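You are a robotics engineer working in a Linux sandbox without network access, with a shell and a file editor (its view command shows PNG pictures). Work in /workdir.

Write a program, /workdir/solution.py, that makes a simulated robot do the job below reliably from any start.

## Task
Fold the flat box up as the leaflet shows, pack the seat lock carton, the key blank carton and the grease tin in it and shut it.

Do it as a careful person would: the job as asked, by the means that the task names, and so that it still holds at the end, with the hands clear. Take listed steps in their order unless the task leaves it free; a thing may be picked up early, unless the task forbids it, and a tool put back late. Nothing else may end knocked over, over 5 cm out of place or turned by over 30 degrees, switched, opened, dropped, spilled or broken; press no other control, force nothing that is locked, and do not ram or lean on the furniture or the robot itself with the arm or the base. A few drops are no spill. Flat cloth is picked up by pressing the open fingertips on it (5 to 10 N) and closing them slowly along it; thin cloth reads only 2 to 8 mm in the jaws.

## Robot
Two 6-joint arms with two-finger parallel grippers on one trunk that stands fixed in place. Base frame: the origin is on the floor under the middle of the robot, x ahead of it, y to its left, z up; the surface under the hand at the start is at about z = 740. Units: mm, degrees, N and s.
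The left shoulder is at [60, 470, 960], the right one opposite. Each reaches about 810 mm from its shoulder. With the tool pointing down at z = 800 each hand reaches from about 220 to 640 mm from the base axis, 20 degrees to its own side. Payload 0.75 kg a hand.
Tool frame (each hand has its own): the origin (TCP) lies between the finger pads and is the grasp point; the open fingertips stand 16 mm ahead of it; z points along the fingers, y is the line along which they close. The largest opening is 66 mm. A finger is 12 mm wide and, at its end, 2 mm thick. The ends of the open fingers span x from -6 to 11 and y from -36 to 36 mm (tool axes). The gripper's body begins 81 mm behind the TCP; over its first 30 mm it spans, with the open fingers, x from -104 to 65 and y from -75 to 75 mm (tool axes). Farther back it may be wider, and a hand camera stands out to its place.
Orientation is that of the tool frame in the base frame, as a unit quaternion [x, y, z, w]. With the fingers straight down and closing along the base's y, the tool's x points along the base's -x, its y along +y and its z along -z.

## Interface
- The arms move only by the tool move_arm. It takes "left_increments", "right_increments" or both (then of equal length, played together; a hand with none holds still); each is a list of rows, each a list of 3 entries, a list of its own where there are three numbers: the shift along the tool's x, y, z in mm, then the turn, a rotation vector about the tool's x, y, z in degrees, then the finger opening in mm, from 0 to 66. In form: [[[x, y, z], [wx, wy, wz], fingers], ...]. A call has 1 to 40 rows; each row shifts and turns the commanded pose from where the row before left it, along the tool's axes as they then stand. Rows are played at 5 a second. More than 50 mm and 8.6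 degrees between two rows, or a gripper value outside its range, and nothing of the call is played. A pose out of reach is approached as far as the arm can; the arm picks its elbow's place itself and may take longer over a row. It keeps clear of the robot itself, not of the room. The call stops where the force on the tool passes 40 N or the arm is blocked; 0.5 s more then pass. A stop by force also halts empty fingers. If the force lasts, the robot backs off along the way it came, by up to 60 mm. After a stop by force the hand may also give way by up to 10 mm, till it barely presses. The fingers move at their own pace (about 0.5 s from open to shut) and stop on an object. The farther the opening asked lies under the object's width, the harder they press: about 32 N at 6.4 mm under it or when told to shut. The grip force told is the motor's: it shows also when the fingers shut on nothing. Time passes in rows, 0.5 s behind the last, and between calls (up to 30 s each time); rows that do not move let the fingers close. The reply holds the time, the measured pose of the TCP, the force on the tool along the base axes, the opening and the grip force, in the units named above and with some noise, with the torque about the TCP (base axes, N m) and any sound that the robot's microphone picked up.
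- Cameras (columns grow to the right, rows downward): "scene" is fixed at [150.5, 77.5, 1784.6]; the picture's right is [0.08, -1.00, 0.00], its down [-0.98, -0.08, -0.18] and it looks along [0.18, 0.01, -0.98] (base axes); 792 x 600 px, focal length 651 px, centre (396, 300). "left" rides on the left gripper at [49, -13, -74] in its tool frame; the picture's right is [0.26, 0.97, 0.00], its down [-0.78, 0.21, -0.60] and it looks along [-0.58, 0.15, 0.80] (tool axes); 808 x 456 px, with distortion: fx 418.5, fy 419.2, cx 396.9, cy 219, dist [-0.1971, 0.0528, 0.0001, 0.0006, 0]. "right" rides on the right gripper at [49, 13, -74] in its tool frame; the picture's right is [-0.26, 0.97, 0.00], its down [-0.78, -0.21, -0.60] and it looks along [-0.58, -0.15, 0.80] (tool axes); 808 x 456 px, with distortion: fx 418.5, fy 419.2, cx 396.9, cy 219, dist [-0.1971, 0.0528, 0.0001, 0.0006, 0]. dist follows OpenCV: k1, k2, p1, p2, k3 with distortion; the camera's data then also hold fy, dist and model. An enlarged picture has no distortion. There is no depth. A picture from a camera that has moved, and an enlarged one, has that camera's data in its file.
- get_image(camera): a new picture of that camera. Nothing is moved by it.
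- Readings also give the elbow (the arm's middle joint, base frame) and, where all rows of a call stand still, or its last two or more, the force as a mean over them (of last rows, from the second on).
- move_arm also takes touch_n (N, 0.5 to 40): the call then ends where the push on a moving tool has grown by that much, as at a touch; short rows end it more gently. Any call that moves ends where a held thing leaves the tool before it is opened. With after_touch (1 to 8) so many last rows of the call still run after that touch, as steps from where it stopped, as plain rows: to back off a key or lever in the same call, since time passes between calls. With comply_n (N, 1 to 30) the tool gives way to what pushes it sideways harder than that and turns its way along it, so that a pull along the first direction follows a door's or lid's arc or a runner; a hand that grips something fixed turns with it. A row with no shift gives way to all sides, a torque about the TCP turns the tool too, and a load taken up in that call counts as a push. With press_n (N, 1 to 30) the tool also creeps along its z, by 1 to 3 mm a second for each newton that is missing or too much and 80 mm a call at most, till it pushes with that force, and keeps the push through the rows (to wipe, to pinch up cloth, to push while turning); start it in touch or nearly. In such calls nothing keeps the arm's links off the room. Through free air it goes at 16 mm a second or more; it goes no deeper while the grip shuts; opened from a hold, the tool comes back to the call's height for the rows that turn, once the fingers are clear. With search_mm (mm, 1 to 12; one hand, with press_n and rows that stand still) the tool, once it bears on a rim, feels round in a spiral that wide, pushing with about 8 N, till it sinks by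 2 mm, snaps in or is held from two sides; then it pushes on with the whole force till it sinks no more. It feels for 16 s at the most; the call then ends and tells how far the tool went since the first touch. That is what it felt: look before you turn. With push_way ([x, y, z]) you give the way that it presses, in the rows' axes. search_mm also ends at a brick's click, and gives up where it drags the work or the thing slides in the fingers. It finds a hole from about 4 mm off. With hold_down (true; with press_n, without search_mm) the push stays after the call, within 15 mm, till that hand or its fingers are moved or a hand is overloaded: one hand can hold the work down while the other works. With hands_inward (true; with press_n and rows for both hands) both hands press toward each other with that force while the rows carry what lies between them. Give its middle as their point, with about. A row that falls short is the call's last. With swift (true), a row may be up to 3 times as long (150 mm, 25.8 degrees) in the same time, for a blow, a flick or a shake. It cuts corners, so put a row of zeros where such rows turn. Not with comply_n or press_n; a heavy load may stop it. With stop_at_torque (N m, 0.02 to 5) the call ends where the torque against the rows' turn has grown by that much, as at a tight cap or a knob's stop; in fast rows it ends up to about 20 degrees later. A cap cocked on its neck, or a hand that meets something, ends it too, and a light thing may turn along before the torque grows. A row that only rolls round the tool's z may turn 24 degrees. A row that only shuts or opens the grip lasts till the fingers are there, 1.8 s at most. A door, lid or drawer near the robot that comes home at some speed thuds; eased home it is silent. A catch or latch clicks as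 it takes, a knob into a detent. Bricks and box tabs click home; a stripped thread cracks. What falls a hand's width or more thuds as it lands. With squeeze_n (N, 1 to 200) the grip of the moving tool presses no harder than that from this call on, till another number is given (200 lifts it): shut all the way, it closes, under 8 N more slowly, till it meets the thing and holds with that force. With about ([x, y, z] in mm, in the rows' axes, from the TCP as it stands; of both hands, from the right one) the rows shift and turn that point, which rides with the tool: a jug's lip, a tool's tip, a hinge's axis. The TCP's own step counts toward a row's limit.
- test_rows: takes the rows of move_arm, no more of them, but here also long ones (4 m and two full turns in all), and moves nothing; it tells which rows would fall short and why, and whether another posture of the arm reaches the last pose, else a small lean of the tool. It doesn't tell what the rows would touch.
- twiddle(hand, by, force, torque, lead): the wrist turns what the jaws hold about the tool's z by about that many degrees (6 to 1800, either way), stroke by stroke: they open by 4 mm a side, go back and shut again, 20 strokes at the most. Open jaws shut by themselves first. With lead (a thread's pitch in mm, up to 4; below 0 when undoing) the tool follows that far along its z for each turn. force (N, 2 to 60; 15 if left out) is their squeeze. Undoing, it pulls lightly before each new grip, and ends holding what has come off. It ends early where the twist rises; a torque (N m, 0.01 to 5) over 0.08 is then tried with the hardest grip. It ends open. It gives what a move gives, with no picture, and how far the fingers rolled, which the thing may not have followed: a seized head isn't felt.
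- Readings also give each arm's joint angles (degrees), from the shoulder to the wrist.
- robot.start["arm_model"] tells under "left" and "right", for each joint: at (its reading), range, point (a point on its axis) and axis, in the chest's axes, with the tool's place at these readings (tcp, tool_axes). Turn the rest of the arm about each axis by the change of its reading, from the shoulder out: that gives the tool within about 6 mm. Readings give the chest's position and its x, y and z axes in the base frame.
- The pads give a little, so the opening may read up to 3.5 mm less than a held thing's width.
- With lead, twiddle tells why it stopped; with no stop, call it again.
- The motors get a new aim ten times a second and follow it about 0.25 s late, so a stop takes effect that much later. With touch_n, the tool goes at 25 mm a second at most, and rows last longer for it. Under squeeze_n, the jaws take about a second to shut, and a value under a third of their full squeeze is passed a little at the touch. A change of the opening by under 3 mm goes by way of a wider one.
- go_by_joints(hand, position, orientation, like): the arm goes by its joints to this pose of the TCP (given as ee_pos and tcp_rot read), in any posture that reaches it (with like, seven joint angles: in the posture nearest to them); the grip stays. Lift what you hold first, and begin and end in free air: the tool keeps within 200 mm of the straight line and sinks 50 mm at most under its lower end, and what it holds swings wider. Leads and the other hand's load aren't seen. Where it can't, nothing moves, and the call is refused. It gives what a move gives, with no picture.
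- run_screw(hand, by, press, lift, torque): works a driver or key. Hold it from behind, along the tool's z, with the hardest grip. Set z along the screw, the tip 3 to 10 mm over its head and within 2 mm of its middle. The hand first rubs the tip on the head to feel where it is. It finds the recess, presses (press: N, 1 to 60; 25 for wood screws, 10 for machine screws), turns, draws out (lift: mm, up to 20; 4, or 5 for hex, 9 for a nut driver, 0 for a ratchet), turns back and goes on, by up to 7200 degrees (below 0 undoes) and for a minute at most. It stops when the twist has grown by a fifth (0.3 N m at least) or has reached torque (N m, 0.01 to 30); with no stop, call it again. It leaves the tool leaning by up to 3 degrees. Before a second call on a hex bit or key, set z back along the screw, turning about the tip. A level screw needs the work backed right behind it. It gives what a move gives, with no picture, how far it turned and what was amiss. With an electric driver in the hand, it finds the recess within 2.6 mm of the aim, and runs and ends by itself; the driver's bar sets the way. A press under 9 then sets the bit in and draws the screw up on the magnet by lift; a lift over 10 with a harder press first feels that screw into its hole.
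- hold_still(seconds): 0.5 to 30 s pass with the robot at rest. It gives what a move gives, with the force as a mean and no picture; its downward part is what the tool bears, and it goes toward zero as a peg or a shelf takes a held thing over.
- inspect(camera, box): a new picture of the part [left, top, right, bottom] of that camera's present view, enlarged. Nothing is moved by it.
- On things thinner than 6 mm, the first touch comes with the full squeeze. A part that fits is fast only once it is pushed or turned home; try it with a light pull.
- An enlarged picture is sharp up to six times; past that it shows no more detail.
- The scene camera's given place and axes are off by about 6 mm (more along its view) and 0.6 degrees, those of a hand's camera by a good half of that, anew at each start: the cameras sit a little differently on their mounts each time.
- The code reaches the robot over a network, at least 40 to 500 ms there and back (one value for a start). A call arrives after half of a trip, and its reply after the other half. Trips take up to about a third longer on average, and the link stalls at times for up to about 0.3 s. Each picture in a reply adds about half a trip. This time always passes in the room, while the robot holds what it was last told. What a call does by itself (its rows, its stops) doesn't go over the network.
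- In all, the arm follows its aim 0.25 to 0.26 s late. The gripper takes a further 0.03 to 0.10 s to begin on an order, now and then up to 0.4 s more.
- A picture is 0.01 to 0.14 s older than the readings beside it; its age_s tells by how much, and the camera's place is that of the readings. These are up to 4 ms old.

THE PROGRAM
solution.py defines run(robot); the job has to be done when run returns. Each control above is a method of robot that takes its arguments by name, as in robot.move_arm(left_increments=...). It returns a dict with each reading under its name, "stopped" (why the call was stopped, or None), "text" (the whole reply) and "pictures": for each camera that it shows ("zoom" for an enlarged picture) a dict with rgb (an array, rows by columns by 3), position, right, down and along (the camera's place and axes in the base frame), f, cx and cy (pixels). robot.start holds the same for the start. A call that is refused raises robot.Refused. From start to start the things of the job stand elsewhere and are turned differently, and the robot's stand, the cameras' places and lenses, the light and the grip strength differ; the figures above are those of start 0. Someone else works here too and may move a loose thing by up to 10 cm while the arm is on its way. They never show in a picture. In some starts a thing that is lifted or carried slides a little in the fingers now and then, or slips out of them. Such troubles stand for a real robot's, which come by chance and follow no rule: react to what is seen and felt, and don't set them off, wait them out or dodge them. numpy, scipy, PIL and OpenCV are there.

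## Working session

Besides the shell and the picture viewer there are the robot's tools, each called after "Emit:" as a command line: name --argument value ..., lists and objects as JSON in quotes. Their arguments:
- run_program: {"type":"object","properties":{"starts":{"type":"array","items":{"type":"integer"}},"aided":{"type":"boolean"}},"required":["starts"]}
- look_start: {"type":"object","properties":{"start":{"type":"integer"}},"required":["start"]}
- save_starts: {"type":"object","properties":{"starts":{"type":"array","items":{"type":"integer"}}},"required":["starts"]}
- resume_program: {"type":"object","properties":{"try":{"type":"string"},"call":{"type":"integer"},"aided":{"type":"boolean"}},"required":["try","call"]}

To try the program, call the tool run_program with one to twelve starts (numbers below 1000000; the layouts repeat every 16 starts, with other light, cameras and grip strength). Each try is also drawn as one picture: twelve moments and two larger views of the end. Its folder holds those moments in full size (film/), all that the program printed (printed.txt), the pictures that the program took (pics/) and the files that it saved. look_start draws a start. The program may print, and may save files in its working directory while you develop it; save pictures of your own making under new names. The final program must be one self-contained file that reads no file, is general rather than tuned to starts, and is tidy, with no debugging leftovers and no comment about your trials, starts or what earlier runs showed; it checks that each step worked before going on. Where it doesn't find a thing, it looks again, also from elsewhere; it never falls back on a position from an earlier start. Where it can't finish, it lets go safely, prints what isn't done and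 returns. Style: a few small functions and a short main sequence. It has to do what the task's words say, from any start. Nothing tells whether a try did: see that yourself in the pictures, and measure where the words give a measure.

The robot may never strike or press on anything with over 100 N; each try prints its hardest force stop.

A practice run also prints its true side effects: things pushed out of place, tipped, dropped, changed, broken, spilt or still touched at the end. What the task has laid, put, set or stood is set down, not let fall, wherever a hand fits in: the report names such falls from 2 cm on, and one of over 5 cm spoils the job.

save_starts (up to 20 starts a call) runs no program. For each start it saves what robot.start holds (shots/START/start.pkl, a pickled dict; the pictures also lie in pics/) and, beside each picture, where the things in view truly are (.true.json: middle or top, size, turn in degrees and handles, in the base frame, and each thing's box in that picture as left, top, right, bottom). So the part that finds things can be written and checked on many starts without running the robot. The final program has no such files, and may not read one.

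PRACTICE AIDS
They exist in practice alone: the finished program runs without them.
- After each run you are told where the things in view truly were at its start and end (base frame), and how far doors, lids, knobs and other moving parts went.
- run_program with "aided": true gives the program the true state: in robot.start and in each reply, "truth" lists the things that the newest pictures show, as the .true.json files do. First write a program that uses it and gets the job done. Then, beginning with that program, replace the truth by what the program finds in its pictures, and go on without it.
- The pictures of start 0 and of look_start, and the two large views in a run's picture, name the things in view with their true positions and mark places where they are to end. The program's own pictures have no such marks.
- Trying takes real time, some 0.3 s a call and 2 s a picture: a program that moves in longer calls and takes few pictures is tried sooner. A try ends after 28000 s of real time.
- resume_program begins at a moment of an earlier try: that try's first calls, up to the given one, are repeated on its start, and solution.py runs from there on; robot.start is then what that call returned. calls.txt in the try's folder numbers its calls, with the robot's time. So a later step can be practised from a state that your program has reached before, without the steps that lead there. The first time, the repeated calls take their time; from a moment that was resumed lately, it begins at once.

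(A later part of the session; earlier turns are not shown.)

View /workdir/pics/m.png

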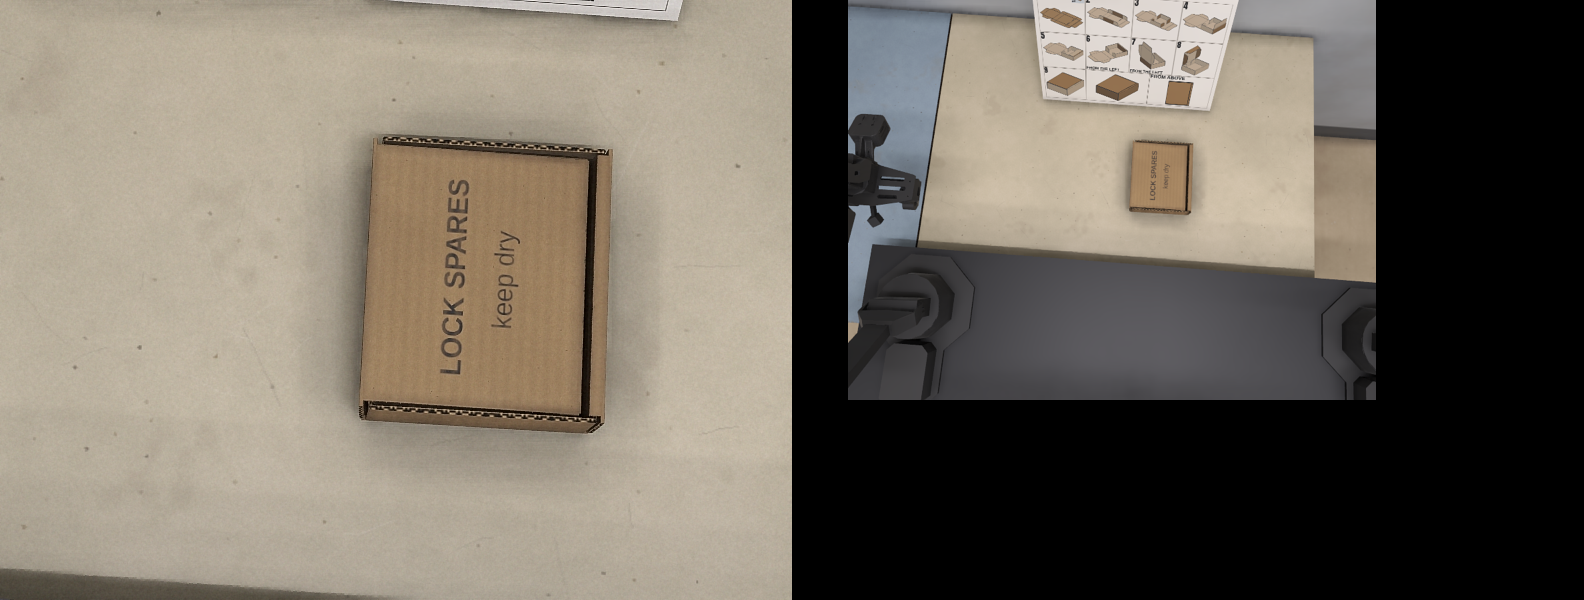

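```bash
cd /workdir && ls && cat mk && wc -l *.py
```

```text
bot.py
cal.py
cal0.py
col.py
d1.py
e1.py
e10.py
e11.py
e12.py
e13.py
e14.py
e15.py
e16.py
e17.py
e18.py
e19.py
e2.py
e20.py
e21.py
e22.py
e23.py
e24.py
e25.py
e26.py
e3.py
e4.py
e5.py
e6.py
e7.py
e8.py
e9.py
fits0.pkl
geo.py
kin.py
lay.pkl
lay.py
lib0.py
mk
model.py
mont.py
pics
plot.py
rect0.py
runs
shape.py
shots
sk.py
sk2.py
solution.py
start0
t1.py
t2.py
t3.py
v1.py
v2.py
v3.py
v4.py
v5.py
v6.py
vis.py
#!/bin/bash
cd /workdir; cat kin.py model.py cal.py cal0.py col.py bot.py "$@" > solution.py
    83 bot.py
    16 cal.py
     1 cal0.py
    27 col.py
    11 d1.py
    25 e1.py
    31 e10.py
    26 e11.py
     4 e12.py
     8 e13.py
    21 e14.py
     7 e15.py
    12 e16.py
     5 e17.py
    19 e18.py
    15 e19.py
    16 e2.py
    18 e20.py
     7 e21.py
    10 e22.py
     9 e23.py
     8 e24.py
     8 e25.py
     5 e26.py
    11 e3.py
    22 e4.py
    36 e5.py
    17 e6.py
    37 e7.py
    33 e8.py
    33 e9.py
    18 geo.py
    31 kin.py
    24 lay.py
    27 lib0.py
    28 model.py
     9 mont.py
     7 plot.py
    21 rect0.py
     8 shape.py
   143 sk.py
   103 sk2.py
   437 solution.py
    13 t1.py
    30 t2.py
    10 t3.py
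     9 v1.py
    10 v2.py
    33 v3.py
    16 v4.py
    23 v5.py
    10 v6.py
    47 vis.py
  1638 total
```

```bash
cd /workdir && cat kin.py model.py cal.py cal0.py col.py
```

```text
import numpy as np, cv2, time, pickle
from scipy.spatial.transform import Rotation as Rot
np.set_printoptions(precision=1,suppress=True,linewidth=200)
def rot(v): return Rot.from_rotvec(np.radians(v)).as_matrix()
def rotvec(R): return np.degrees(Rot.from_matrix(R).as_rotvec())
def Rx(a): c,s=np.cos(np.radians(a)),np.sin(np.radians(a)); return np.array([[1,0,0],[0,c,-s],[0,s,c]])
def Ry(a): c,s=np.cos(np.radians(a)),np.sin(np.radians(a)); return np.array([[c,0,s],[0,1,0],[-s,0,c]])
def Rz(a): c,s=np.cos(np.radians(a)),np.sin(np.radians(a)); return np.array([[c,-s,0],[s,c,0],[0,0,1]])
DOWN=np.diag([-1.,1,-1])
SIGN={'left':-1,'right':1}
LIM=np.array([[-175,175],[-104,70],[2,178],[-175,175],[-105,126],[-175,175]],float)
TOOL=np.array([[0,0,1.],[0,1,0],[-1,0,0]])
def fk(h,q,full=False):
    s=SIGN[h]; S=np.array([60,-470*s,960.])
    R1=Rz(s*q[0]); R2=R1@Ry(q[1]); E=S+R2@[60,0,300]; R3=R2@Ry(q[2]-90); W=E+R3@[300,0,0]
    R4=R3@Rx(s*q[3]); R5=R4@Ry(q[4]); R6=R5@Rx(s*q[5]); p=W+R6@[200,0,0]
    if full: return p,R6@TOOL,[S,S,E,W,W,W],[s*R1[:,2],R2[:,1],R3[:,1],s*R4[:,0],R5[:,1],s*R6[:,0]]
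    return p,R6@TOOL
def ik(h,p,R,flip=False):
    s=SIGN[h]; d=np.array(p)-200*R[:,2]-[60,-470*s,960.]
    az=np.degrees(np.arctan2(d[1],d[0])); r=np.hypot(d[0],d[1]); L=np.linalg.norm(d); a=np.hypot(60,300)
    if L>a+300-1: return None
    el=np.degrees(np.arctan2(d[2],r)); al=np.degrees(np.arccos((a*a+L*L-300**2)/(2*a*L))); be=np.degrees(np.arccos((300**2+L*L-a*a)/(2*300*L)))
    q2=90-el-al-11.31; pitch=be-el; q3=pitch+90-q2
    M=(Rz(az)@Ry(pitch)).T@R@TOOL.T
    q5=np.degrees(np.arccos(np.clip(M[0,0],-1,1))); q4=np.degrees(np.arctan2(M[1,0],-M[2,0])); q6=np.degrees(np.arctan2(M[0,1],M[0,2]))
    if flip: q5=-q5;q4=(q4+360)%360-180;q6=(q6+360)%360-180
    return np.array([s*az,q2,q3,s*q4,q5,s*q6])
def margin(h,p,R):
    q=ik(h,p,R)
    return -99 if q is None else min((q-LIM[:,0]).min(),(LIM[:,1]-q).min())
# ---- blank model: name -> (parent, point on hinge, hinge axis, outline in the flat blank's frame)
def _sym(pts): return pts+[(-x,y) for x,y in pts[::-1]]
PANELS={
 'base':(None,None,None,_sym([(81.5,-69.1),(81.5,69.2)])),
 'front':('base',(0,-69.1),(-1,0),_sym([(83.2,-116),(83.2,-69.1)])),
 'top':('front',(0,-116),(-1,0),_sym([(79,-122.9),(79,-116)])),
 'inner':('top',(0,-122.9),(-1,0),_sym([(26,-167),(28,-170.3),(60,-170.3),(62,-167),(76,-167),(79,-122.9)])),
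 'back':('base',(0,69.2),(1,0),_sym([(81.5,69.2),(81.5,116.2)])),
 'lid':('back',(0,116.2),(1,0),_sym([(77.8,116.2),(77.8,244)])),
 'flap':('lid',(0,244),(1,0),_sym([(72,244),(60.6,282.6)])),
}
for s,n in ((1,'+'),(-1,'-')):
    m=lambda pts:[(s*x,y) for x,y in pts][::s]
    PANELS['side'+n]=('base',(s*81.5,0),(0,-s),m([(81.5,-66.3),(128.5,-66.3),(128.5,66.3),(81.5,66.3)]))
    PANELS['fear'+n]=('side'+n,(0,-65.7),(-1,0),m([(84.6,-125),(117,-125),(126.8,-105.5),(126.8,-65.7),(84.6,-65.7)]))
    PANELS['bear'+n]=('side'+n,(0,65.7),(1,0),m([(84.6,65.7),(126.8,65.7),(126.8,100.6),(117,120.2),(84.6,120.2)]))
    PANELS['wing'+n]=('lid',(s*76.9,0),(0,-s),m([(76.9,122.8),(84,123.7),(92.4,128.8),(101,137.6),(108.5,149.5),(116,165),(116,222.3),(76.9,237)]))
HALF=_h=[(26,-167),(28,-170.3),(60,-170.3),(62,-167),(76,-167),(79,-122.9),(79,-116),(83.2,-116),(84.6,-116),(84.6,-125),(117,-125),(126.8,-105.5),(126.8,-66.3),(128.5,-66.3),(128.5,66.3),(126.8,66.3),(126.8,100.6),(117,120.2),(84.6,120.2),(84,123.7),(92.4,128.8),(101,137.6),(108.5,149.5),(116,165),(116,222.3),(77.8,236.7),(77.8,244),(72,244),(60.6,282.6)]
OUTLINE=np.array(_sym(HALF),float)
def project(c,P,T=None):
    pos,R=T if T is not None else cam_pose(c)
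    d=(P-pos)@R; z=np.maximum(d[...,2],1e-3); x=d[...,0]/z; y=d[...,1]/z
    if 'dist' in c:
        k1,k2,p1,p2,k3=c['dist']; r=np.minimum(x*x+y*y,3); g=1+r*(k1+r*(k2+r*k3))
        x,y=x*g+2*p1*x*y+p2*(r+2*x*x),y*g+p1*(r+2*y*y)+2*p2*x*y
    return np.stack([c['cx']+c['f']*x-.5,c['cy']+c.get('fy',c['f'])*y-.5],-1)
def cam_pose(c):
    u,_,v=np.linalg.svd(np.stack([c['right'],c['down'],c['along']],1)); return np.array(c['position'],float),u@v
def true_fk(h,q,x):
    p,R=fk(h,np.asarray(q)+x[:6]); B=rot(x[9:12]); S=np.array([60,-470*SIGN[h],830.])
    return S+B@(p-S)+x[6:9],B@R
def to_true(h,p,R,x):
    return true_fk(h,ik(h,p,R),x)
def to_read(h,p,R,x):
    B=rot(x[9:12]); S=np.array([60,-470*SIGN[h],830.])
    q=ik(h,S+B.T@(np.asarray(p)-S-x[6:9]),B.T@R)
    if q is None: raise ValueError(f'out of reach {h} {p}')
    return fk(h,q-x[:6])
def jac(h,q):
    p,R,O,A=fk(h,q,True); return np.array([np.r_[np.cross(a,p-o)/1000,a] for o,a in zip(O,A)]).T
KQ=np.radians([80,250,200,50,100,12.])
def loaded(h,p,R,F,at):
    """command that makes the arm at (p,R) exert force F at world offset `at` from the TCP"""
    q=ik(h,p,R); return fk(h,q+jac(h,q).T@np.r_[F,np.cross(at,F)/1000]/KQ)
CAL={h:np.array(v) for h,v in {'right': [0.167, 0.039, -0.091, -0.914, -1.443, -1.463, -6.911, 1.645, -1.591, -0.029, -0.206, 0.01, -3.728, 0.27, -0.301, -0.246, 0.047, -0.042], 'left': [-0.513, 0.233, -0.083, 2.033, 0.313, -3.727, 1.219, 2.069, -0.03, -0.149, -0.29, 0.03, -5.538, 1.669, 0.742, 0.131, -0.157, 0.033]}.items()}
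# dev: clearance between convex parts
# convex parts of the hand in tool axes (dev only)
def _box(x,y,z): return np.array([(a,b,c) for a in x for b in y for c in z],float)
def parts(w):
    P={'rail':_box((-22,22),(-75,75),(-108,-78)),'d405':np.vstack([_box((-104,-55),(-23,23),(-132,-84))]),'mount':_box((-60,0),(-15,15),(-135,-90)),
       'cam':_box((40,62),(-24,24),(-88,-66)),'wrist':_box((-30,30),(-32,32),(-225,-108))}
    for s in (1,-1):
        P[f'f{s}']=np.array([(x,s*(w/2+y),z) for xs,ys,z in (((-2,8),(0,1.5),16),((-29,20),(6.5,32),-52),((-29,20),(6.5,32),-78)) for x in xs for y in ys])
    return P

_k=np.arange(700)+.5; _z=1-2*_k/700; _a=np.pi*(1+5**.5)*_k
DIRS=np.stack([np.sqrt(1-_z*_z)*np.cos(_a),np.sqrt(1-_z*_z)*np.sin(_a),_z],1)
def sep(A,B,extra=None):
    D=DIRS if extra is None else np.vstack([DIRS,extra,-extra]); s=(B@D.T).min(0)-(A@D.T).max(0); return s.max()
def world(p,R,w): return {k:v@R.T+p for k,v in parts(w).items()}
def handsep(a,b):
    A=world(*a[:3]);B=world(*b[:3]); ex=np.vstack([a[1].T,b[1].T]); return min((sep(x,y,ex),i,j) for i,x in A.items() for j,y in B.items())
def panel_frames(ang):
    T={'base':(np.eye(3),np.zeros(3))}
    for k,(par,pt,ax,_) in PANELS.items():
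        if par:
            R=rot(np.r_[ax,0]*ang.get(k,0)); p=np.r_[pt,1.4]; T[k]=T[par][0]@R,T[par][0]@(p-R@p)+T[par][1]
    return T
def panels(ang,C=np.zeros(3),B=np.eye(3)):
    return {k:(np.array([(x,y,z) for x,y in PANELS[k][3] for z in (0,2.8)])@R.T+t)@B.T+C for k,(R,t) in panel_frames(ang).items()}
def cardsep(a,ang,skip=(),C=np.zeros(3),B=np.eye(3)):
    A=world(*a[:3]); F=panel_frames(ang); return min((sep(x,y,np.vstack([a[1].T,(B@F[j][0]).T])),i,j) for i,x in A.items() for j,y in panels(ang,C,B).items() if j not in skip)
```

```bash
cd /workdir && cat bot.py sk.py
```

```text
SHORT={'flat box':'box','flat box inner wall':'inner','flat box wall top':'top','flat box front wall':'front','flat box back wall':'back','flat box lid':'lid','flat box lid flap':'flap'}
for a,n in (('left','-'),('right','+')):
    for k,v in (('side','side'),('front ear','fear'),('back ear','bear'),('lid wing','wing')): SHORT[f'flat box {a} {k}']=v+n
UP=np.array([0,0,1.]); TIPX,TIPZ=3.,16.
def band(h,q,way):
    p,R,O,A=fk(h,q,True); r=(np.hypot(*(O[3]-O[0])[:2])-450)/100
    return np.array([.15,.82+.17*r,.47+.04*r,.21,.24,.2])*way-np.array([0,.34+.18*r,-.14+.15*r,0,.1,0])
class Bot:
    def __init__(s,robot,cal):
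        s.r=robot; s.last=robot.start; s.cal=cal; s.log=[]; s.raw={}; s.cmd={}; s.q={}; s.way={}; s.bias={h:np.zeros(6) for h in SIGN}; s.n={}
        s.w={h:robot.start[h+'_width'] for h in SIGN}
        for h in SIGN: s.sync(h)
    def sync(s,h):
        s.raw[h]=s.read(h); s.cmd[h]=s.pose(h); s.q[h]=ik(h,*s.raw[h]); s.way[h]=np.zeros(6); s.n[h]=np.zeros(6)
    def resync(s,h,up=None):
        if up is not None: s.play({h:s.line(s.cmd[h],(s.cmd[h][0]+up,s.cmd[h][1]),s.w[h])})
        p,R=s.read(h); s.last=s.r.go_by_joints(hand=h,position=p.tolist(),orientation=Rot.from_matrix(R).as_quat().tolist()); s.sync(h); s.raw[h]=p,R
        for d in ([0,0,30],[8,8,15],[-8,-8,-10]): s.go(h,s.cmd[h][0]+d,rot([2,2,2] if d[0]<0 else [-1,-1,-1])@s.cmd[h][1])
        print('bias',h,(s.bias[h]*10).round())
    def read(s,h): return np.array(s.last[h+'_ee_pos'],float),Rot.from_quat(s.last[h+'_tcp_rot']).as_matrix()
    def pose(s,h): return to_true(h,*s.read(h),s.cal[h])
    def aim(s,h,p,R,w,F=None,at=None):
        q=ik(h,*to_read(h,p,R,s.cal[h]))
        if min((q-LIM[:,0]).min(),(LIM[:,1]-q).min())<1.5 or np.abs(q-s.q[h]).max()>60: raise ValueError(f'limit {h} {q} {s.q[h]}')
        s.way[h]=np.clip(s.way[h]+(q-s.q[h])/.12,-1,1); s.q[h]=q; qc=q+band(h,q,s.way[h])-s.bias[h]
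        if F is not None: qc=qc+jac(h,q).T@np.r_[F,np.cross(at-p,F)/1000]/KQ
        s.cmd[h]=np.array(p,float),R; s.w[h]=w
        return fk(h,qc)
    def play(s,paths,free=False,**kw):
        rows={h:[] for h in paths}
        for i in range(max(len(v) for v in paths.values())):
            to={h:s.aim(h,*v[min(i,len(v)-1)]) for h,v in paths.items()}
            g=handsep(*[(*s.cmd[h],s.w[h]) for h in SIGN]) if np.linalg.norm(s.cmd['left'][0]-s.cmd['right'][0])<260 else (99,)
            if g[0]<6: print('NEAR',g); assert g[0]>-3
            d={h:(s.raw[h][1].T@(to[h][0]-s.raw[h][0]),rotvec(s.raw[h][1].T@to[h][1])) for h in paths}
            n=int(max(max(np.linalg.norm(a)/48,np.linalg.norm(b)/8.3) for a,b in d.values()))+1
            for h,(a,b) in d.items():
                rows[h]+=[[(rot(-b*k/n)@a/n).tolist(),(b/n).tolist(),float(np.clip(s.w[h],0,66))] for k in range(n)]; s.raw[h]=to[h]
        for i in range(0,len(rows[h]),40):
            s.last=s.r.move_arm(**{h+'_increments':v[i:i+40] for h,v in rows.items()},**kw)
            for l in s.last['text'].split('\n'):
                if not l.startswith(('left_','right_','clock','chest','left joints','right joints','stops so far')) and l.strip(): print('  NOTE',l[:300])
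            if s.last['stopped']:
                for h in paths: s.sync(h); s.bias[h]=np.zeros(6)
                break
        else:
            for h in paths if free else ():
                m=np.abs(s.way[h])>.99; s.n[h]+=m; s.bias[h]+=m*np.maximum(.3,1/(s.n[h]+.2))*np.clip(ik(h,*s.read(h))-s.q[h],-1,1)
        return s.last
    def line(s,a,b,w,step=25,turn=6):
        (p0,R0),(p,R)=a,b; rv=rotvec(R0.T@R); p=np.array(p,float)
        n=int(np.ceil(max(1,np.linalg.norm(p-p0)/step,np.linalg.norm(rv)/turn)))
        return [(p0+(p-p0)*k/n,R0@rot(rv*k/n),w) for k in range(1,n+1)]
    def go(s,h,p,R=None,w=None,step=22,turn=5,**kw):
        return s.play({h:s.line(s.cmd[h],(p,s.cmd[h][1] if R is None else R),s.w[h] if w is None else w,step,turn)},True,**kw)
    def rep(s,h,tag=''):
        p,R=s.pose(h); snd=[l for l in s.last['text'].split('\n') if ':' not in l or 'sound' in l or 'heard' in l]
        print(tag,h[0],'err',p-s.cmd[h][0],'rot',rotvec(R@s.cmd[h][1].T),'F',s.last[h+'_wrist_force'],'w',s.last[h+'_width'],s.last[h+'_grip_force'])
    def state(s,tag='',box=None,cam=None):
        r=s.r.get_image(camera=cam) if cam else s.r.inspect(camera='scene',box=box) if box else s.r.get_image(camera='scene'); T={SHORT.get(t['name'],t['name']):t for t in r['truth']}
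        b=T.get('box',{}); print('   ',tag,b.get('centre'),b.get('yaw'),b.get('tilt'),' '.join(f"{k}:{t['now']:.0f}" for k,t in sorted(T.items()) if 'now' in t and abs(t['now'])>.6)); return T
def park(b,h): b.go(h,[260,-480*SIGN[h],1000],DOWN,66)
def hand(z,y):
    z=np.array(z,float); z/=np.linalg.norm(z); y=y-z*(y@z); y/=np.linalg.norm(y); return np.stack([np.cross(y,z),y,z],1)
def cs(a): return np.cos(np.radians(a)),np.sin(np.radians(a))

def tool(h,lean,y):
    y=np.array(y,float); t=np.cross(y,-UP)
    if t[1]*-SIGN[h]<0: y,t=-y,-t
    c,s=cs(lean); return hand(-c*UP-s*t,y)
def tcp(R,tip,w=0,side=0):
    x=TIPX+5*np.clip(-R[2,0]*8,-1,1); return tip-R@[x,side*w/2,TIPZ]
PIV={'front':(0,-69.1),'back':(0,69.2),'side+':(81.5,0),'side-':(-81.5,0)}
def boxpose(T):
    A=[(0,0)];Q=[T['box']['centre'][:2]]
    P=dict(PIV)
    if abs(T.get('back',{}).get('now',9))<3: P['lid']=(0,116.2)
    if abs(T.get('front',{}).get('now',9))<3: P['top']=(0,-116); P['inner']=(0,-122.9)
    for k,v in P.items():
        if k in T: A.append(v); Q.append(T[k]['pivot'][:2])
    A=np.array(A,float)@[1,1j]; Q=np.array(Q,float)@[1,1j]
    z=((Q-Q.mean())*np.conj(A-A.mean())).sum()+3000*np.exp(1j*np.radians(T['box']['yaw'])); z/=abs(z); c=Q.mean()-z*A.mean()
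    return np.array([c.real,c.imag,740.]),Rz(np.degrees(np.angle(z)))
class Job:
    def __init__(s,robot):
        s.b=Bot(robot,CAL); s.A,s.L='right','left'; s.held=None; s.look('start')
    def look(s,tag=''):
        r=s.b.r.get_image(camera='scene') if not hasattr(s,'C') else None
        if r is not None: s.cam=r['pictures']['scene']
        if r is None:
            uv=project(s.cam,s.W(0,50,0)); r=s.b.r.inspect(camera='scene',box=[int(uv[0]-150),int(uv[1]-112),int(uv[0]+150),int(uv[1]+112)])
        T={SHORT.get(t['name'],t['name']):t for t in r['truth']}; s.T=T
        if 'box' in T: s.C,s.B=boxpose(T)
        print('   #',tag,s.C[:2],round(np.degrees(np.arctan2(s.B[1,0],s.B[0,0])),1),T.get('box',{}).get('tilt'),' '.join(f"{k}:{t['now']:.0f}" for k,t in sorted(T.items()) if 'now' in t and abs(t['now'])>.6))
    def peek(s,tag=''):
        C,B=s.C,s.B; s.look(tag); s.C,s.B=C,B
    def W(s,*v): return s.C+s.B@np.array(v,float)
    def travel(s,h,p,R,w,z=870):
        b=s.b; p0,R0=b.cmd[h]; top=max(z,p[2])
        b.play({h:b.line((p0,R0),([*p0[:2],max(top,p0[2])],R0),b.w[h])+b.line(([*p0[:2],max(top,p0[2])],R0),([*p[:2],top],R),w,30,6)},True)
        b.play({h:b.line(b.cmd[h],(p+12*UP,R),w,20)+[(p+k*UP,R,w) for k in (5,0)]},True)
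    def away(s,h):
        b=s.b; p,R=b.cmd[h]; k=-SIGN[h]
        b.go(h,[p[0],p[1],max(p[2],870)]); b.go(h,[330,k*max(k*p[1],s.C[1]*k+170),900])
    def hold(s,h,x,y,lean=33,F=15):
        b=s.b; R=tool(h,lean,s.B[:,0]); T=s.W(x,y,2.8); s.travel(h,tcp(R,T+6*UP),R,0)
        s.held=h; s.brace=lambda f=0*UP,k=1:(tcp(R,T),R,0,-F*k*UP+f,T)
        b.play({h:[s.brace(k=k) for k in (0,.35,.7,1)]}); b.rep(h,'hold')
    def push(s,h,path):
        return s.b.play({h:path,s.held:[s.brace(-.5*e[3]*[1,1,0]) for e in path]})
    def finger(s,h,u,lean,w=60):
        R=rot(np.cross(u,UP)*-5.5)@tool(h,lean,u); side=np.sign(R[:,1]@u)
        return lambda T,F=0*UP,w=w:(tcp(R,T,w,side),R,w,F,T)
    def bites(s,h,H,u,L,st,N=13,top=30,Ft=4.5,again=True):
        b=s.b; T0=H+(L+6)*u-1.4*UP
        def edge(a,o,N,Ft):
            T=H+L*arc(u,a)-1.4*arc(u,a+90)-o*UP; T[2]=max(T[2],740); return st(T,-N*arc(u,a)+Ft*arc(u,a+90))
        s.travel(h,*st(T0+5*UP)[:3])
        meet=lambda N:[st(T0),st(T0,-4*UP),st(T0-3*u,-4*UP-2*u),st(T0-6*u,-4*UP-4*u),st(T0-6*u,-3*UP-N*.6*u),st(T0-6*u,-3*UP-N*u)]
        s.push(h,meet(N)); b.rep(h,'edge')
        s.push(h,[edge(top*k,0,N,Ft*min(1,k*1.8)) for k in (.1,.25,.4,.6,.8,1)]); b.rep(h,'bite1'); s.peek()
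        s.push(h,[edge(top,0,N*.5,Ft*.5),edge(top,0,0,0),st(edge(top,0,0,0)[4]+12*u),st(T0+10*UP),st(T0+4*UP)]); s.peek()
        if again: s.push(h,meet(8)); b.rep(h,'edge')
        return st,edge
    def fold(s,h,H,u,L,lean,end,N=13,Ft=4.5):
        b=s.b; st,edge=s.bites(h,H,u,L,s.finger(h,u,lean),N,40,Ft); r=L-12
        s.push(h,[edge(a,o,n,f) for a,o,n,f in ((8,4,8,1),(16,5,8,3),(25,5,7,4),(35,5,6,4),(45,5,5,4),(55,6,3,4),(70,8,1,3),(90,12,0,3))]); b.rep(h,'90'); s.peek()
        face=lambda a,F:st(H+r*arc(u,a)-1.4*arc(u,a+90),F*arc(u,a+90),25)
        s.push(h,[face(a,4) for a in np.linspace(90,end,7)]); b.rep(h,'end'); s.peek()
        s.push(h,[face(a,0) for a in np.linspace(end,55,7)]); b.go(h,b.cmd[h][0]+60*UP); s.look('free')
    def ear(s,h,sx,sy,lean=25,end=140):
        b=s.b; u=s.B[:,0]*sx; v=s.B[:,1]*sy; R=tool(h,lean,u); H=s.W(81.5*sx,65.7*sy,1.4)
        def st(e,F):
            sg=np.interp(e,[-20,0,40,90,140],[70,72,82,76,72]); a=arc(u,sg); n0=-arc(u,sg+90); c,si=cs(e)
            d=c*v-si*n0; n=c*n0+si*v; P=H+19*a+np.interp(e,[0,90,170],[36,42,46])*d+1.4*n
            T=P+n*max(-(FINGERS(30)@R.T)@n); return (T-R@[TIPX,0,TIPZ],R,0,-F*n,T)
        s.travel(h,*st(-20,0)[:3])
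        s.push(h,[st(e,1.2) for e in (-10,0,15,30,45,60,75,90)]); b.rep(h,'90'); s.peek()
        s.push(h,[st(e,1.2) for e in np.linspace(100,end,4)]); b.rep(h,'end'); s.peek()
        s.push(h,[st(e,0) for e in np.linspace(end,55,5)]); b.go(h,b.cmd[h][0]+60*UP); s.look('ear')
    def across(s,y,z,lean,side,w,F=(0,0)):
        R=s.B@Rx(lean)@DOWN; T=s.W(0,y,z); return T-R@[TIPX,side*w/2,TIPZ],R,w,s.B@[0,*F],T
    def front(s,h):
        b=s.b; Y=s.B[:,1]; R=s.B@Rx(8)@DOWN
        s.bites(h,s.W(0,-111,1.4),-Y,56,lambda T,F=0*UP:(tcp(R,T,60,-1),R,60,F,T),13,36,4.5,False)
        def O(a,r,o,lean,w,F): c,si=cs(a); return s.across(-118-r*c-1.4*si,3.5+r*si-1.4*c-o,lean,-1,w,F)
        s.push(h,[s.across(-168,6,5,-1,40)]+[O(*a) for a in ((20,49,10,5,40,(2,0)),(30,49,11,3,35,(4,.5)),(42,49,11,0,30,(4,0)),(56,49,12,-3,25,(4,-1)),(72,49,13,-6,25,(3.5,-1.5)),(90,49,14,-8,25,(3,-1.5)))]); b.rep(h,'90'); s.peek()
        s.push(h,[O(a,36,0,l,25,(3*cs(a)[1],3*cs(a)[0]-1)) for a,l in ((102,-6),(114,-3),(126,0),(138,3))]); b.rep(h,'138'); s.peek()
        s.push(h,[O(a,38,0,5,35,(0,0)) for a in (120,100,80,60,45)]+[s.across(-165,25,10,-1,60)]); s.look('hook')
    def roll(s,h):
        b=s.b; O=lambda y,z,F=(0,0),lean=35,w=66:s.across(y,z,lean,-1,w,F)
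        b.play({h:b.line(b.cmd[h],O(-150,9)[:2],66)+[O(-140,5),O(-130,3),O(-122,2.5,(1,0))]}); b.rep(h,'under'); s.peek()
        def pt(a,r): c,si=cs(a); return -69.1-r*c-1.4*si,1.4+r*si-1.4*c
        s.push(h,[O(*pt(a,r),f) for a,r,f in ((3,49,(4,1)),(6,47,(4,2.5)),(12,45,(3.5,3)),(20,42,(3,3)),(30,39,(2.5,3)))]); b.rep(h,'30'); s.peek()
        s.push(h,[O(*pt(a,37),(2.5*cs(a)[1]+1,3*cs(a)[0]),l) for a,l in ((42,32),(54,28),(66,24),(78,20))]); b.rep(h,'78'); s.peek()
        s.push(h,[O(*pt(a,37),lean=20) for a in (64,50,36)]+[O(-112,24,lean=20),O(-124,26,lean=20),O(-130,45,lean=20),O(-138,66,lean=22),O(-146,84,lean=25),O(-175,90,lean=25,w=52),O(-182,70,lean=25,w=52),O(-178,56,lean=25,w=52)]); s.look('raised')
        def I(a,eta,r,lean,gap,F):
            c,si=cs(a+eta); c2,s2=cs(a+min(.8*eta,90)); y=-69.1-46.9*cs(a)[0]-6.9*c2-r*c-1.4*si; z=1.4+46.9*cs(a)[1]+6.9*s2+r*si-1.4*c
            w=((y+69.1)*cs(a)[1]+(z-1.4)*cs(a)[0]+1.4+gap)/cs(a+lean-90)[0]
            return s.across(y,z,lean,1,min(w,52),(F*si,F*c))
        s.push(h,[I(*a) for a in ((36,62,36,25,20,0),(44,72,36,25,15,1),(52,81,36,25,10,1.5),(60,90,37,24,6,2),(68,102,37,20,4,3))]); b.rep(h,'68'); s.peek()
        s.push(h,[I(*a) for a in ((72,107,37,18,3,4),(75,112,37,17,2,5))]); b.rep(h,'75'); s.peek()
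        g=s.held; b.play({g:[s.brace(k=k) for k in (.6,.2,-.1)]}); p,R=b.cmd[g]; b.go(g,p+70*UP+50*s.B[:,1])
        b.play({h:[I(*a) for a in ((79,118,36,13,1,5),(82,125,36,9,0,5))]}); b.rep(h,'125'); s.peek()
        b.play({h:[I(*a) for a in ((85,132,35,7,0,5),(87,140,35,5,0,4))]}); b.rep(h,'140'); s.peek()
        b.play({h:[I(*a) for a in ((90,150,34,3,0,3),(90,160,34,1,0,2),(90,172,34,0,0,1))]}); b.rep(h,'172'); s.peek()
        p,R=b.cmd[h]; b.play({h:[(p,R,0)]*3}); b.rep(h,'squeeze'); s.peek()
        b.play({h:[(p,R,24)]*3}); s.peek(); b.go(h,p+70*UP); s.look('rolled')
    def slide(s,x,y,yaw,pts=((0,-60),(0,150)),lean=20,F=8):
        b=s.b; y0=np.degrees(np.arctan2(s.B[1,0],s.B[0,0])); hs=dict(zip((s.A,s.L),pts)); Rs={h:tool(h,lean,[1,0,0]) for h in hs}
        def st(h,k,f,z=0):
            at=lambda k:s.C+k*(np.array([x,y,740])-s.C)+Rz(y0+k*(yaw-y0))@[*hs[h],2.8+z]; T=at(k); v=at(k+.01)-T
            return (tcp(Rs[h],T),Rs[h],0,-f*UP+max(f,0)*.55*v/np.linalg.norm(v),T)
        for h in hs: s.travel(h,*st(h,0,0,6)[:3])
        n=int(np.hypot(x-s.C[0],y-s.C[1])/8+abs(yaw-y0)/3)+2
        b.play({h:[st(h,0,0),st(h,0,F/2)]+[st(h,k,F) for k in np.linspace(0,1,n)] for h in hs}); b.rep('left'); b.rep('right'); s.peek()
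        b.play({h:[st(h,1,f) for f in np.linspace(F,-2,6)]+[st(h,1,0,z) for z in (5,20,40)] for h in hs}); s.look('slid')
def arc(u,a): c,s=cs(a); return c*u+s*UP
def FINGERS(t): return np.array([(x,y*(1.5+.456*k),-k) for k in (0,t) for x in (-5-.4*k,5+.18*k) for y in (1,-1)])
def sides(j):
    for sx in (1,-1):
        j.away('left'); j.hold('right',-45*sx,-10); j.fold('left',j.W(81.5*sx,15,1.4),j.B[:,0]*sx,47,33,142)
def release(s):
    b=s.b; g=s.held; b.play({g:[s.brace(k=k) for k in (.6,.2,-.1)]}); b.go(g,b.cmd[g][0]+70*UP)
def lift(s,h):
    b=s.b; O=lambda y,z,F=(0,0),lean=35,w=66:s.across(y,z,lean,-1,w,F)
    b.play({h:b.line(b.cmd[h],O(-150,9)[:2],66)+[O(-140,5),O(-130,3),O(-122,2.5,(1,0))]}); b.rep(h,'under')
    def pt(a,r): c,si=cs(a); return -69.1-r*c-1.4*si,1.4+r*si-1.4*c
    s.push(h,[O(*pt(a,r),f) for a,r,f in ((3,49,(4,1)),(6,47,(4,2.5)),(12,45,(3.5,3)),(20,42,(3,3)),(30,39,(2.5,3)))]); b.rep(h,'30'); s.peek()
    s.push(h,[O(*pt(a,37),(3*cs(a)[1]+1,3*cs(a)[0]-1),l) for a,l in ((42,32),(54,29),(66,26),(78,24),(90,24),(102,24))]); b.rep(h,'100'); s.peek()
    s.push(h,[O(*pt(a,r),lean=22) for a,r in ((95,46),(82,50),(68,54),(56,58))]+[O(-110,60,lean=22),O(-116,78,lean=20),O(-120,100,lean=18),O(-124,125,lean=18),O(-175,125,lean=25,w=52)]); s.look('raised')
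def earhold(s,h,lean=68,F=6):
    b=s.b; R0=tool(h,lean,s.B[:,0]); C,B=s.C,s.B
    def st(a,c,za,zc,Fa,Fc,y=81,f=0*UP):
        P,Q=[C+B@[k*(81.5-57*cs(e-50.3)[1]),y,1.4+57*cs(e-50.3)[0]+z] for k,e,z in ((-1,a,za),(1,c,zc))]
        y=Q-P; w=np.linalg.norm(y)-50; R=hand(R0[:,2],y*np.sign(y@R0[:,1])); T=(P+Q)/2
        return T-R@[17.3,0,-37],R,min(w,66),f-(Fa+Fc)*UP,(P*(Fa+1e-3)+Q*(Fc+1e-3))/(Fa+Fc+2e-3)
    b.go(h,st(66,86,50,63,0,0)[0],st(66,86,0,14,0,0)[1],66); b.go(h,st(66,86,10,24,0,0)[0]); b.rep(h,'over'); s.peek('over')
    b.play({h:[st(66,86,z,z+14,f,0) for z,f in ((5,0),(1,1),(0,3))]}); b.rep(h,'touch'); s.peek()
    b.play({h:[st(66+k*20,86-k*20,0,14-k*9,3,0) for k in (.25,.5,.75,1)]}); b.rep(h,'one'); s.peek()
    b.play({h:[st(86,66,0,z,3,f) for z,f in ((2,0),(0,1),(0,3))]}); b.rep(h,'touch'); s.peek()
    b.play({h:[st(86,e,0,0,3,3,y) for e,y in ((71,80),(76,79),(81,78),(86,77))]}); b.rep(h,'two'); s.peek()
    b.play({h:[st(e,e,0,0,f/2,f/2,y) for e,y,f in ((90,76,6),(94,75,6),(97,74,F))]}); b.rep(h,'full'); s.peek()
    s.held=h; s.brace=lambda f=0*UP,k=1:st(97,97,0,0,F*k/2,F*k/2,74,f)
def roll2(s,h):
    b=s.b
    def I(a,eta,r,lean,gap,F,up=0):
        c,si=cs(a+eta); c2,s2=cs(a+min(.8*eta,90)); y=-69.1-46.9*cs(a)[0]-6.9*c2-r*c-1.4*si; z=1.4+46.9*cs(a)[1]+6.9*s2+r*si-1.4*c+up
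        w=((y+69.1)*cs(a)[1]+(z-1.4)*cs(a)[0]+1.4)/cs(a+lean-90)[0]
        if lean<5:
            d=np.array([-70.5-y,48.5-z]); cl,sl=cs(lean); w=max(w,-d@[cl,sl]-.096*max(0,d@[-sl,cl]))
        return s.across(y,z,lean,1,min(w+gap,52),(F*si,F*c))
    s.travel(h,*s.across(-130,68,25,1,52)[:3])
    s.push(h,[s.across(-115,69,25,1,52)]+[I(*a) for a in ((42,55,33,25,30,0),(49,62,33,25,20,1),(56,68,34,25,15,1.5),(63,74,34,25,10,2),(70,79,35,24,6,2.5),(76,84,36,20,4,3))]); b.rep(h,'74'); s.peek()
    s.push(h,[I(*a) for a in ((82,92,37,14,3,3),(88,100,37,8,2,3))]); b.rep(h,'100'); s.peek()
    b.play({h:[I(*a) for a in ((90,112,36,3,0,3),(90,125,36,-2,-1,3))]}); b.rep(h,'125'); s.peek()
    def J(y,z,lean,gap,F):
        d=np.array([-70.5-y,48.5-z]); cl,sl=cs(lean); return s.across(y,z,lean,1,-d@[cl,sl]-.096*d@[-sl,cl]+gap,(0,-F))
    b.play({h:[J(*a) for a in ((-37,24,-4,-1,5),(-41,20,-6,-1,7),(-44,17,-6,-1,8))]}); b.rep(h,'in'); s.peek()
    b.play({h:[J(*a) for a in ((-44,12,-6,-1,10),(-44,7,-6,-1,12),(-44,2.8,-6,-1,12))]}); b.rep(h,'down'); s.peek()
    b.play({h:[J(*a) for a in ((-48,2.8,-6,-1,6),(-52,2.8,-6,-1,4))]}); b.rep(h,'52'); s.peek()
    b.play({h:[J(*a) for a in ((-55,2.8,-6,-2,4),(-58,2.8,-6,-3,4))]}); b.rep(h,'58'); s.peek()
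    b.play({h:[J(*a) for a in ((-63,2.8,-6,-4,4),)*2]}); b.rep(h,'63'); s.peek()
    b.play({h:[J(*a) for a in ((-60,2.8,-6,0,4),)*3]}); b.rep(h,'ease'); s.peek()
    b.play({h:[J(*a) for a in ((-56,2.8,-6,1,4),)*3]}); b.rep(h,'ease'); s.peek()
    p,R=b.cmd[h]; b.play({h:[(p,R,30)]*3}); s.peek(); b.go(h,p+70*UP); s.look('rolled')
```

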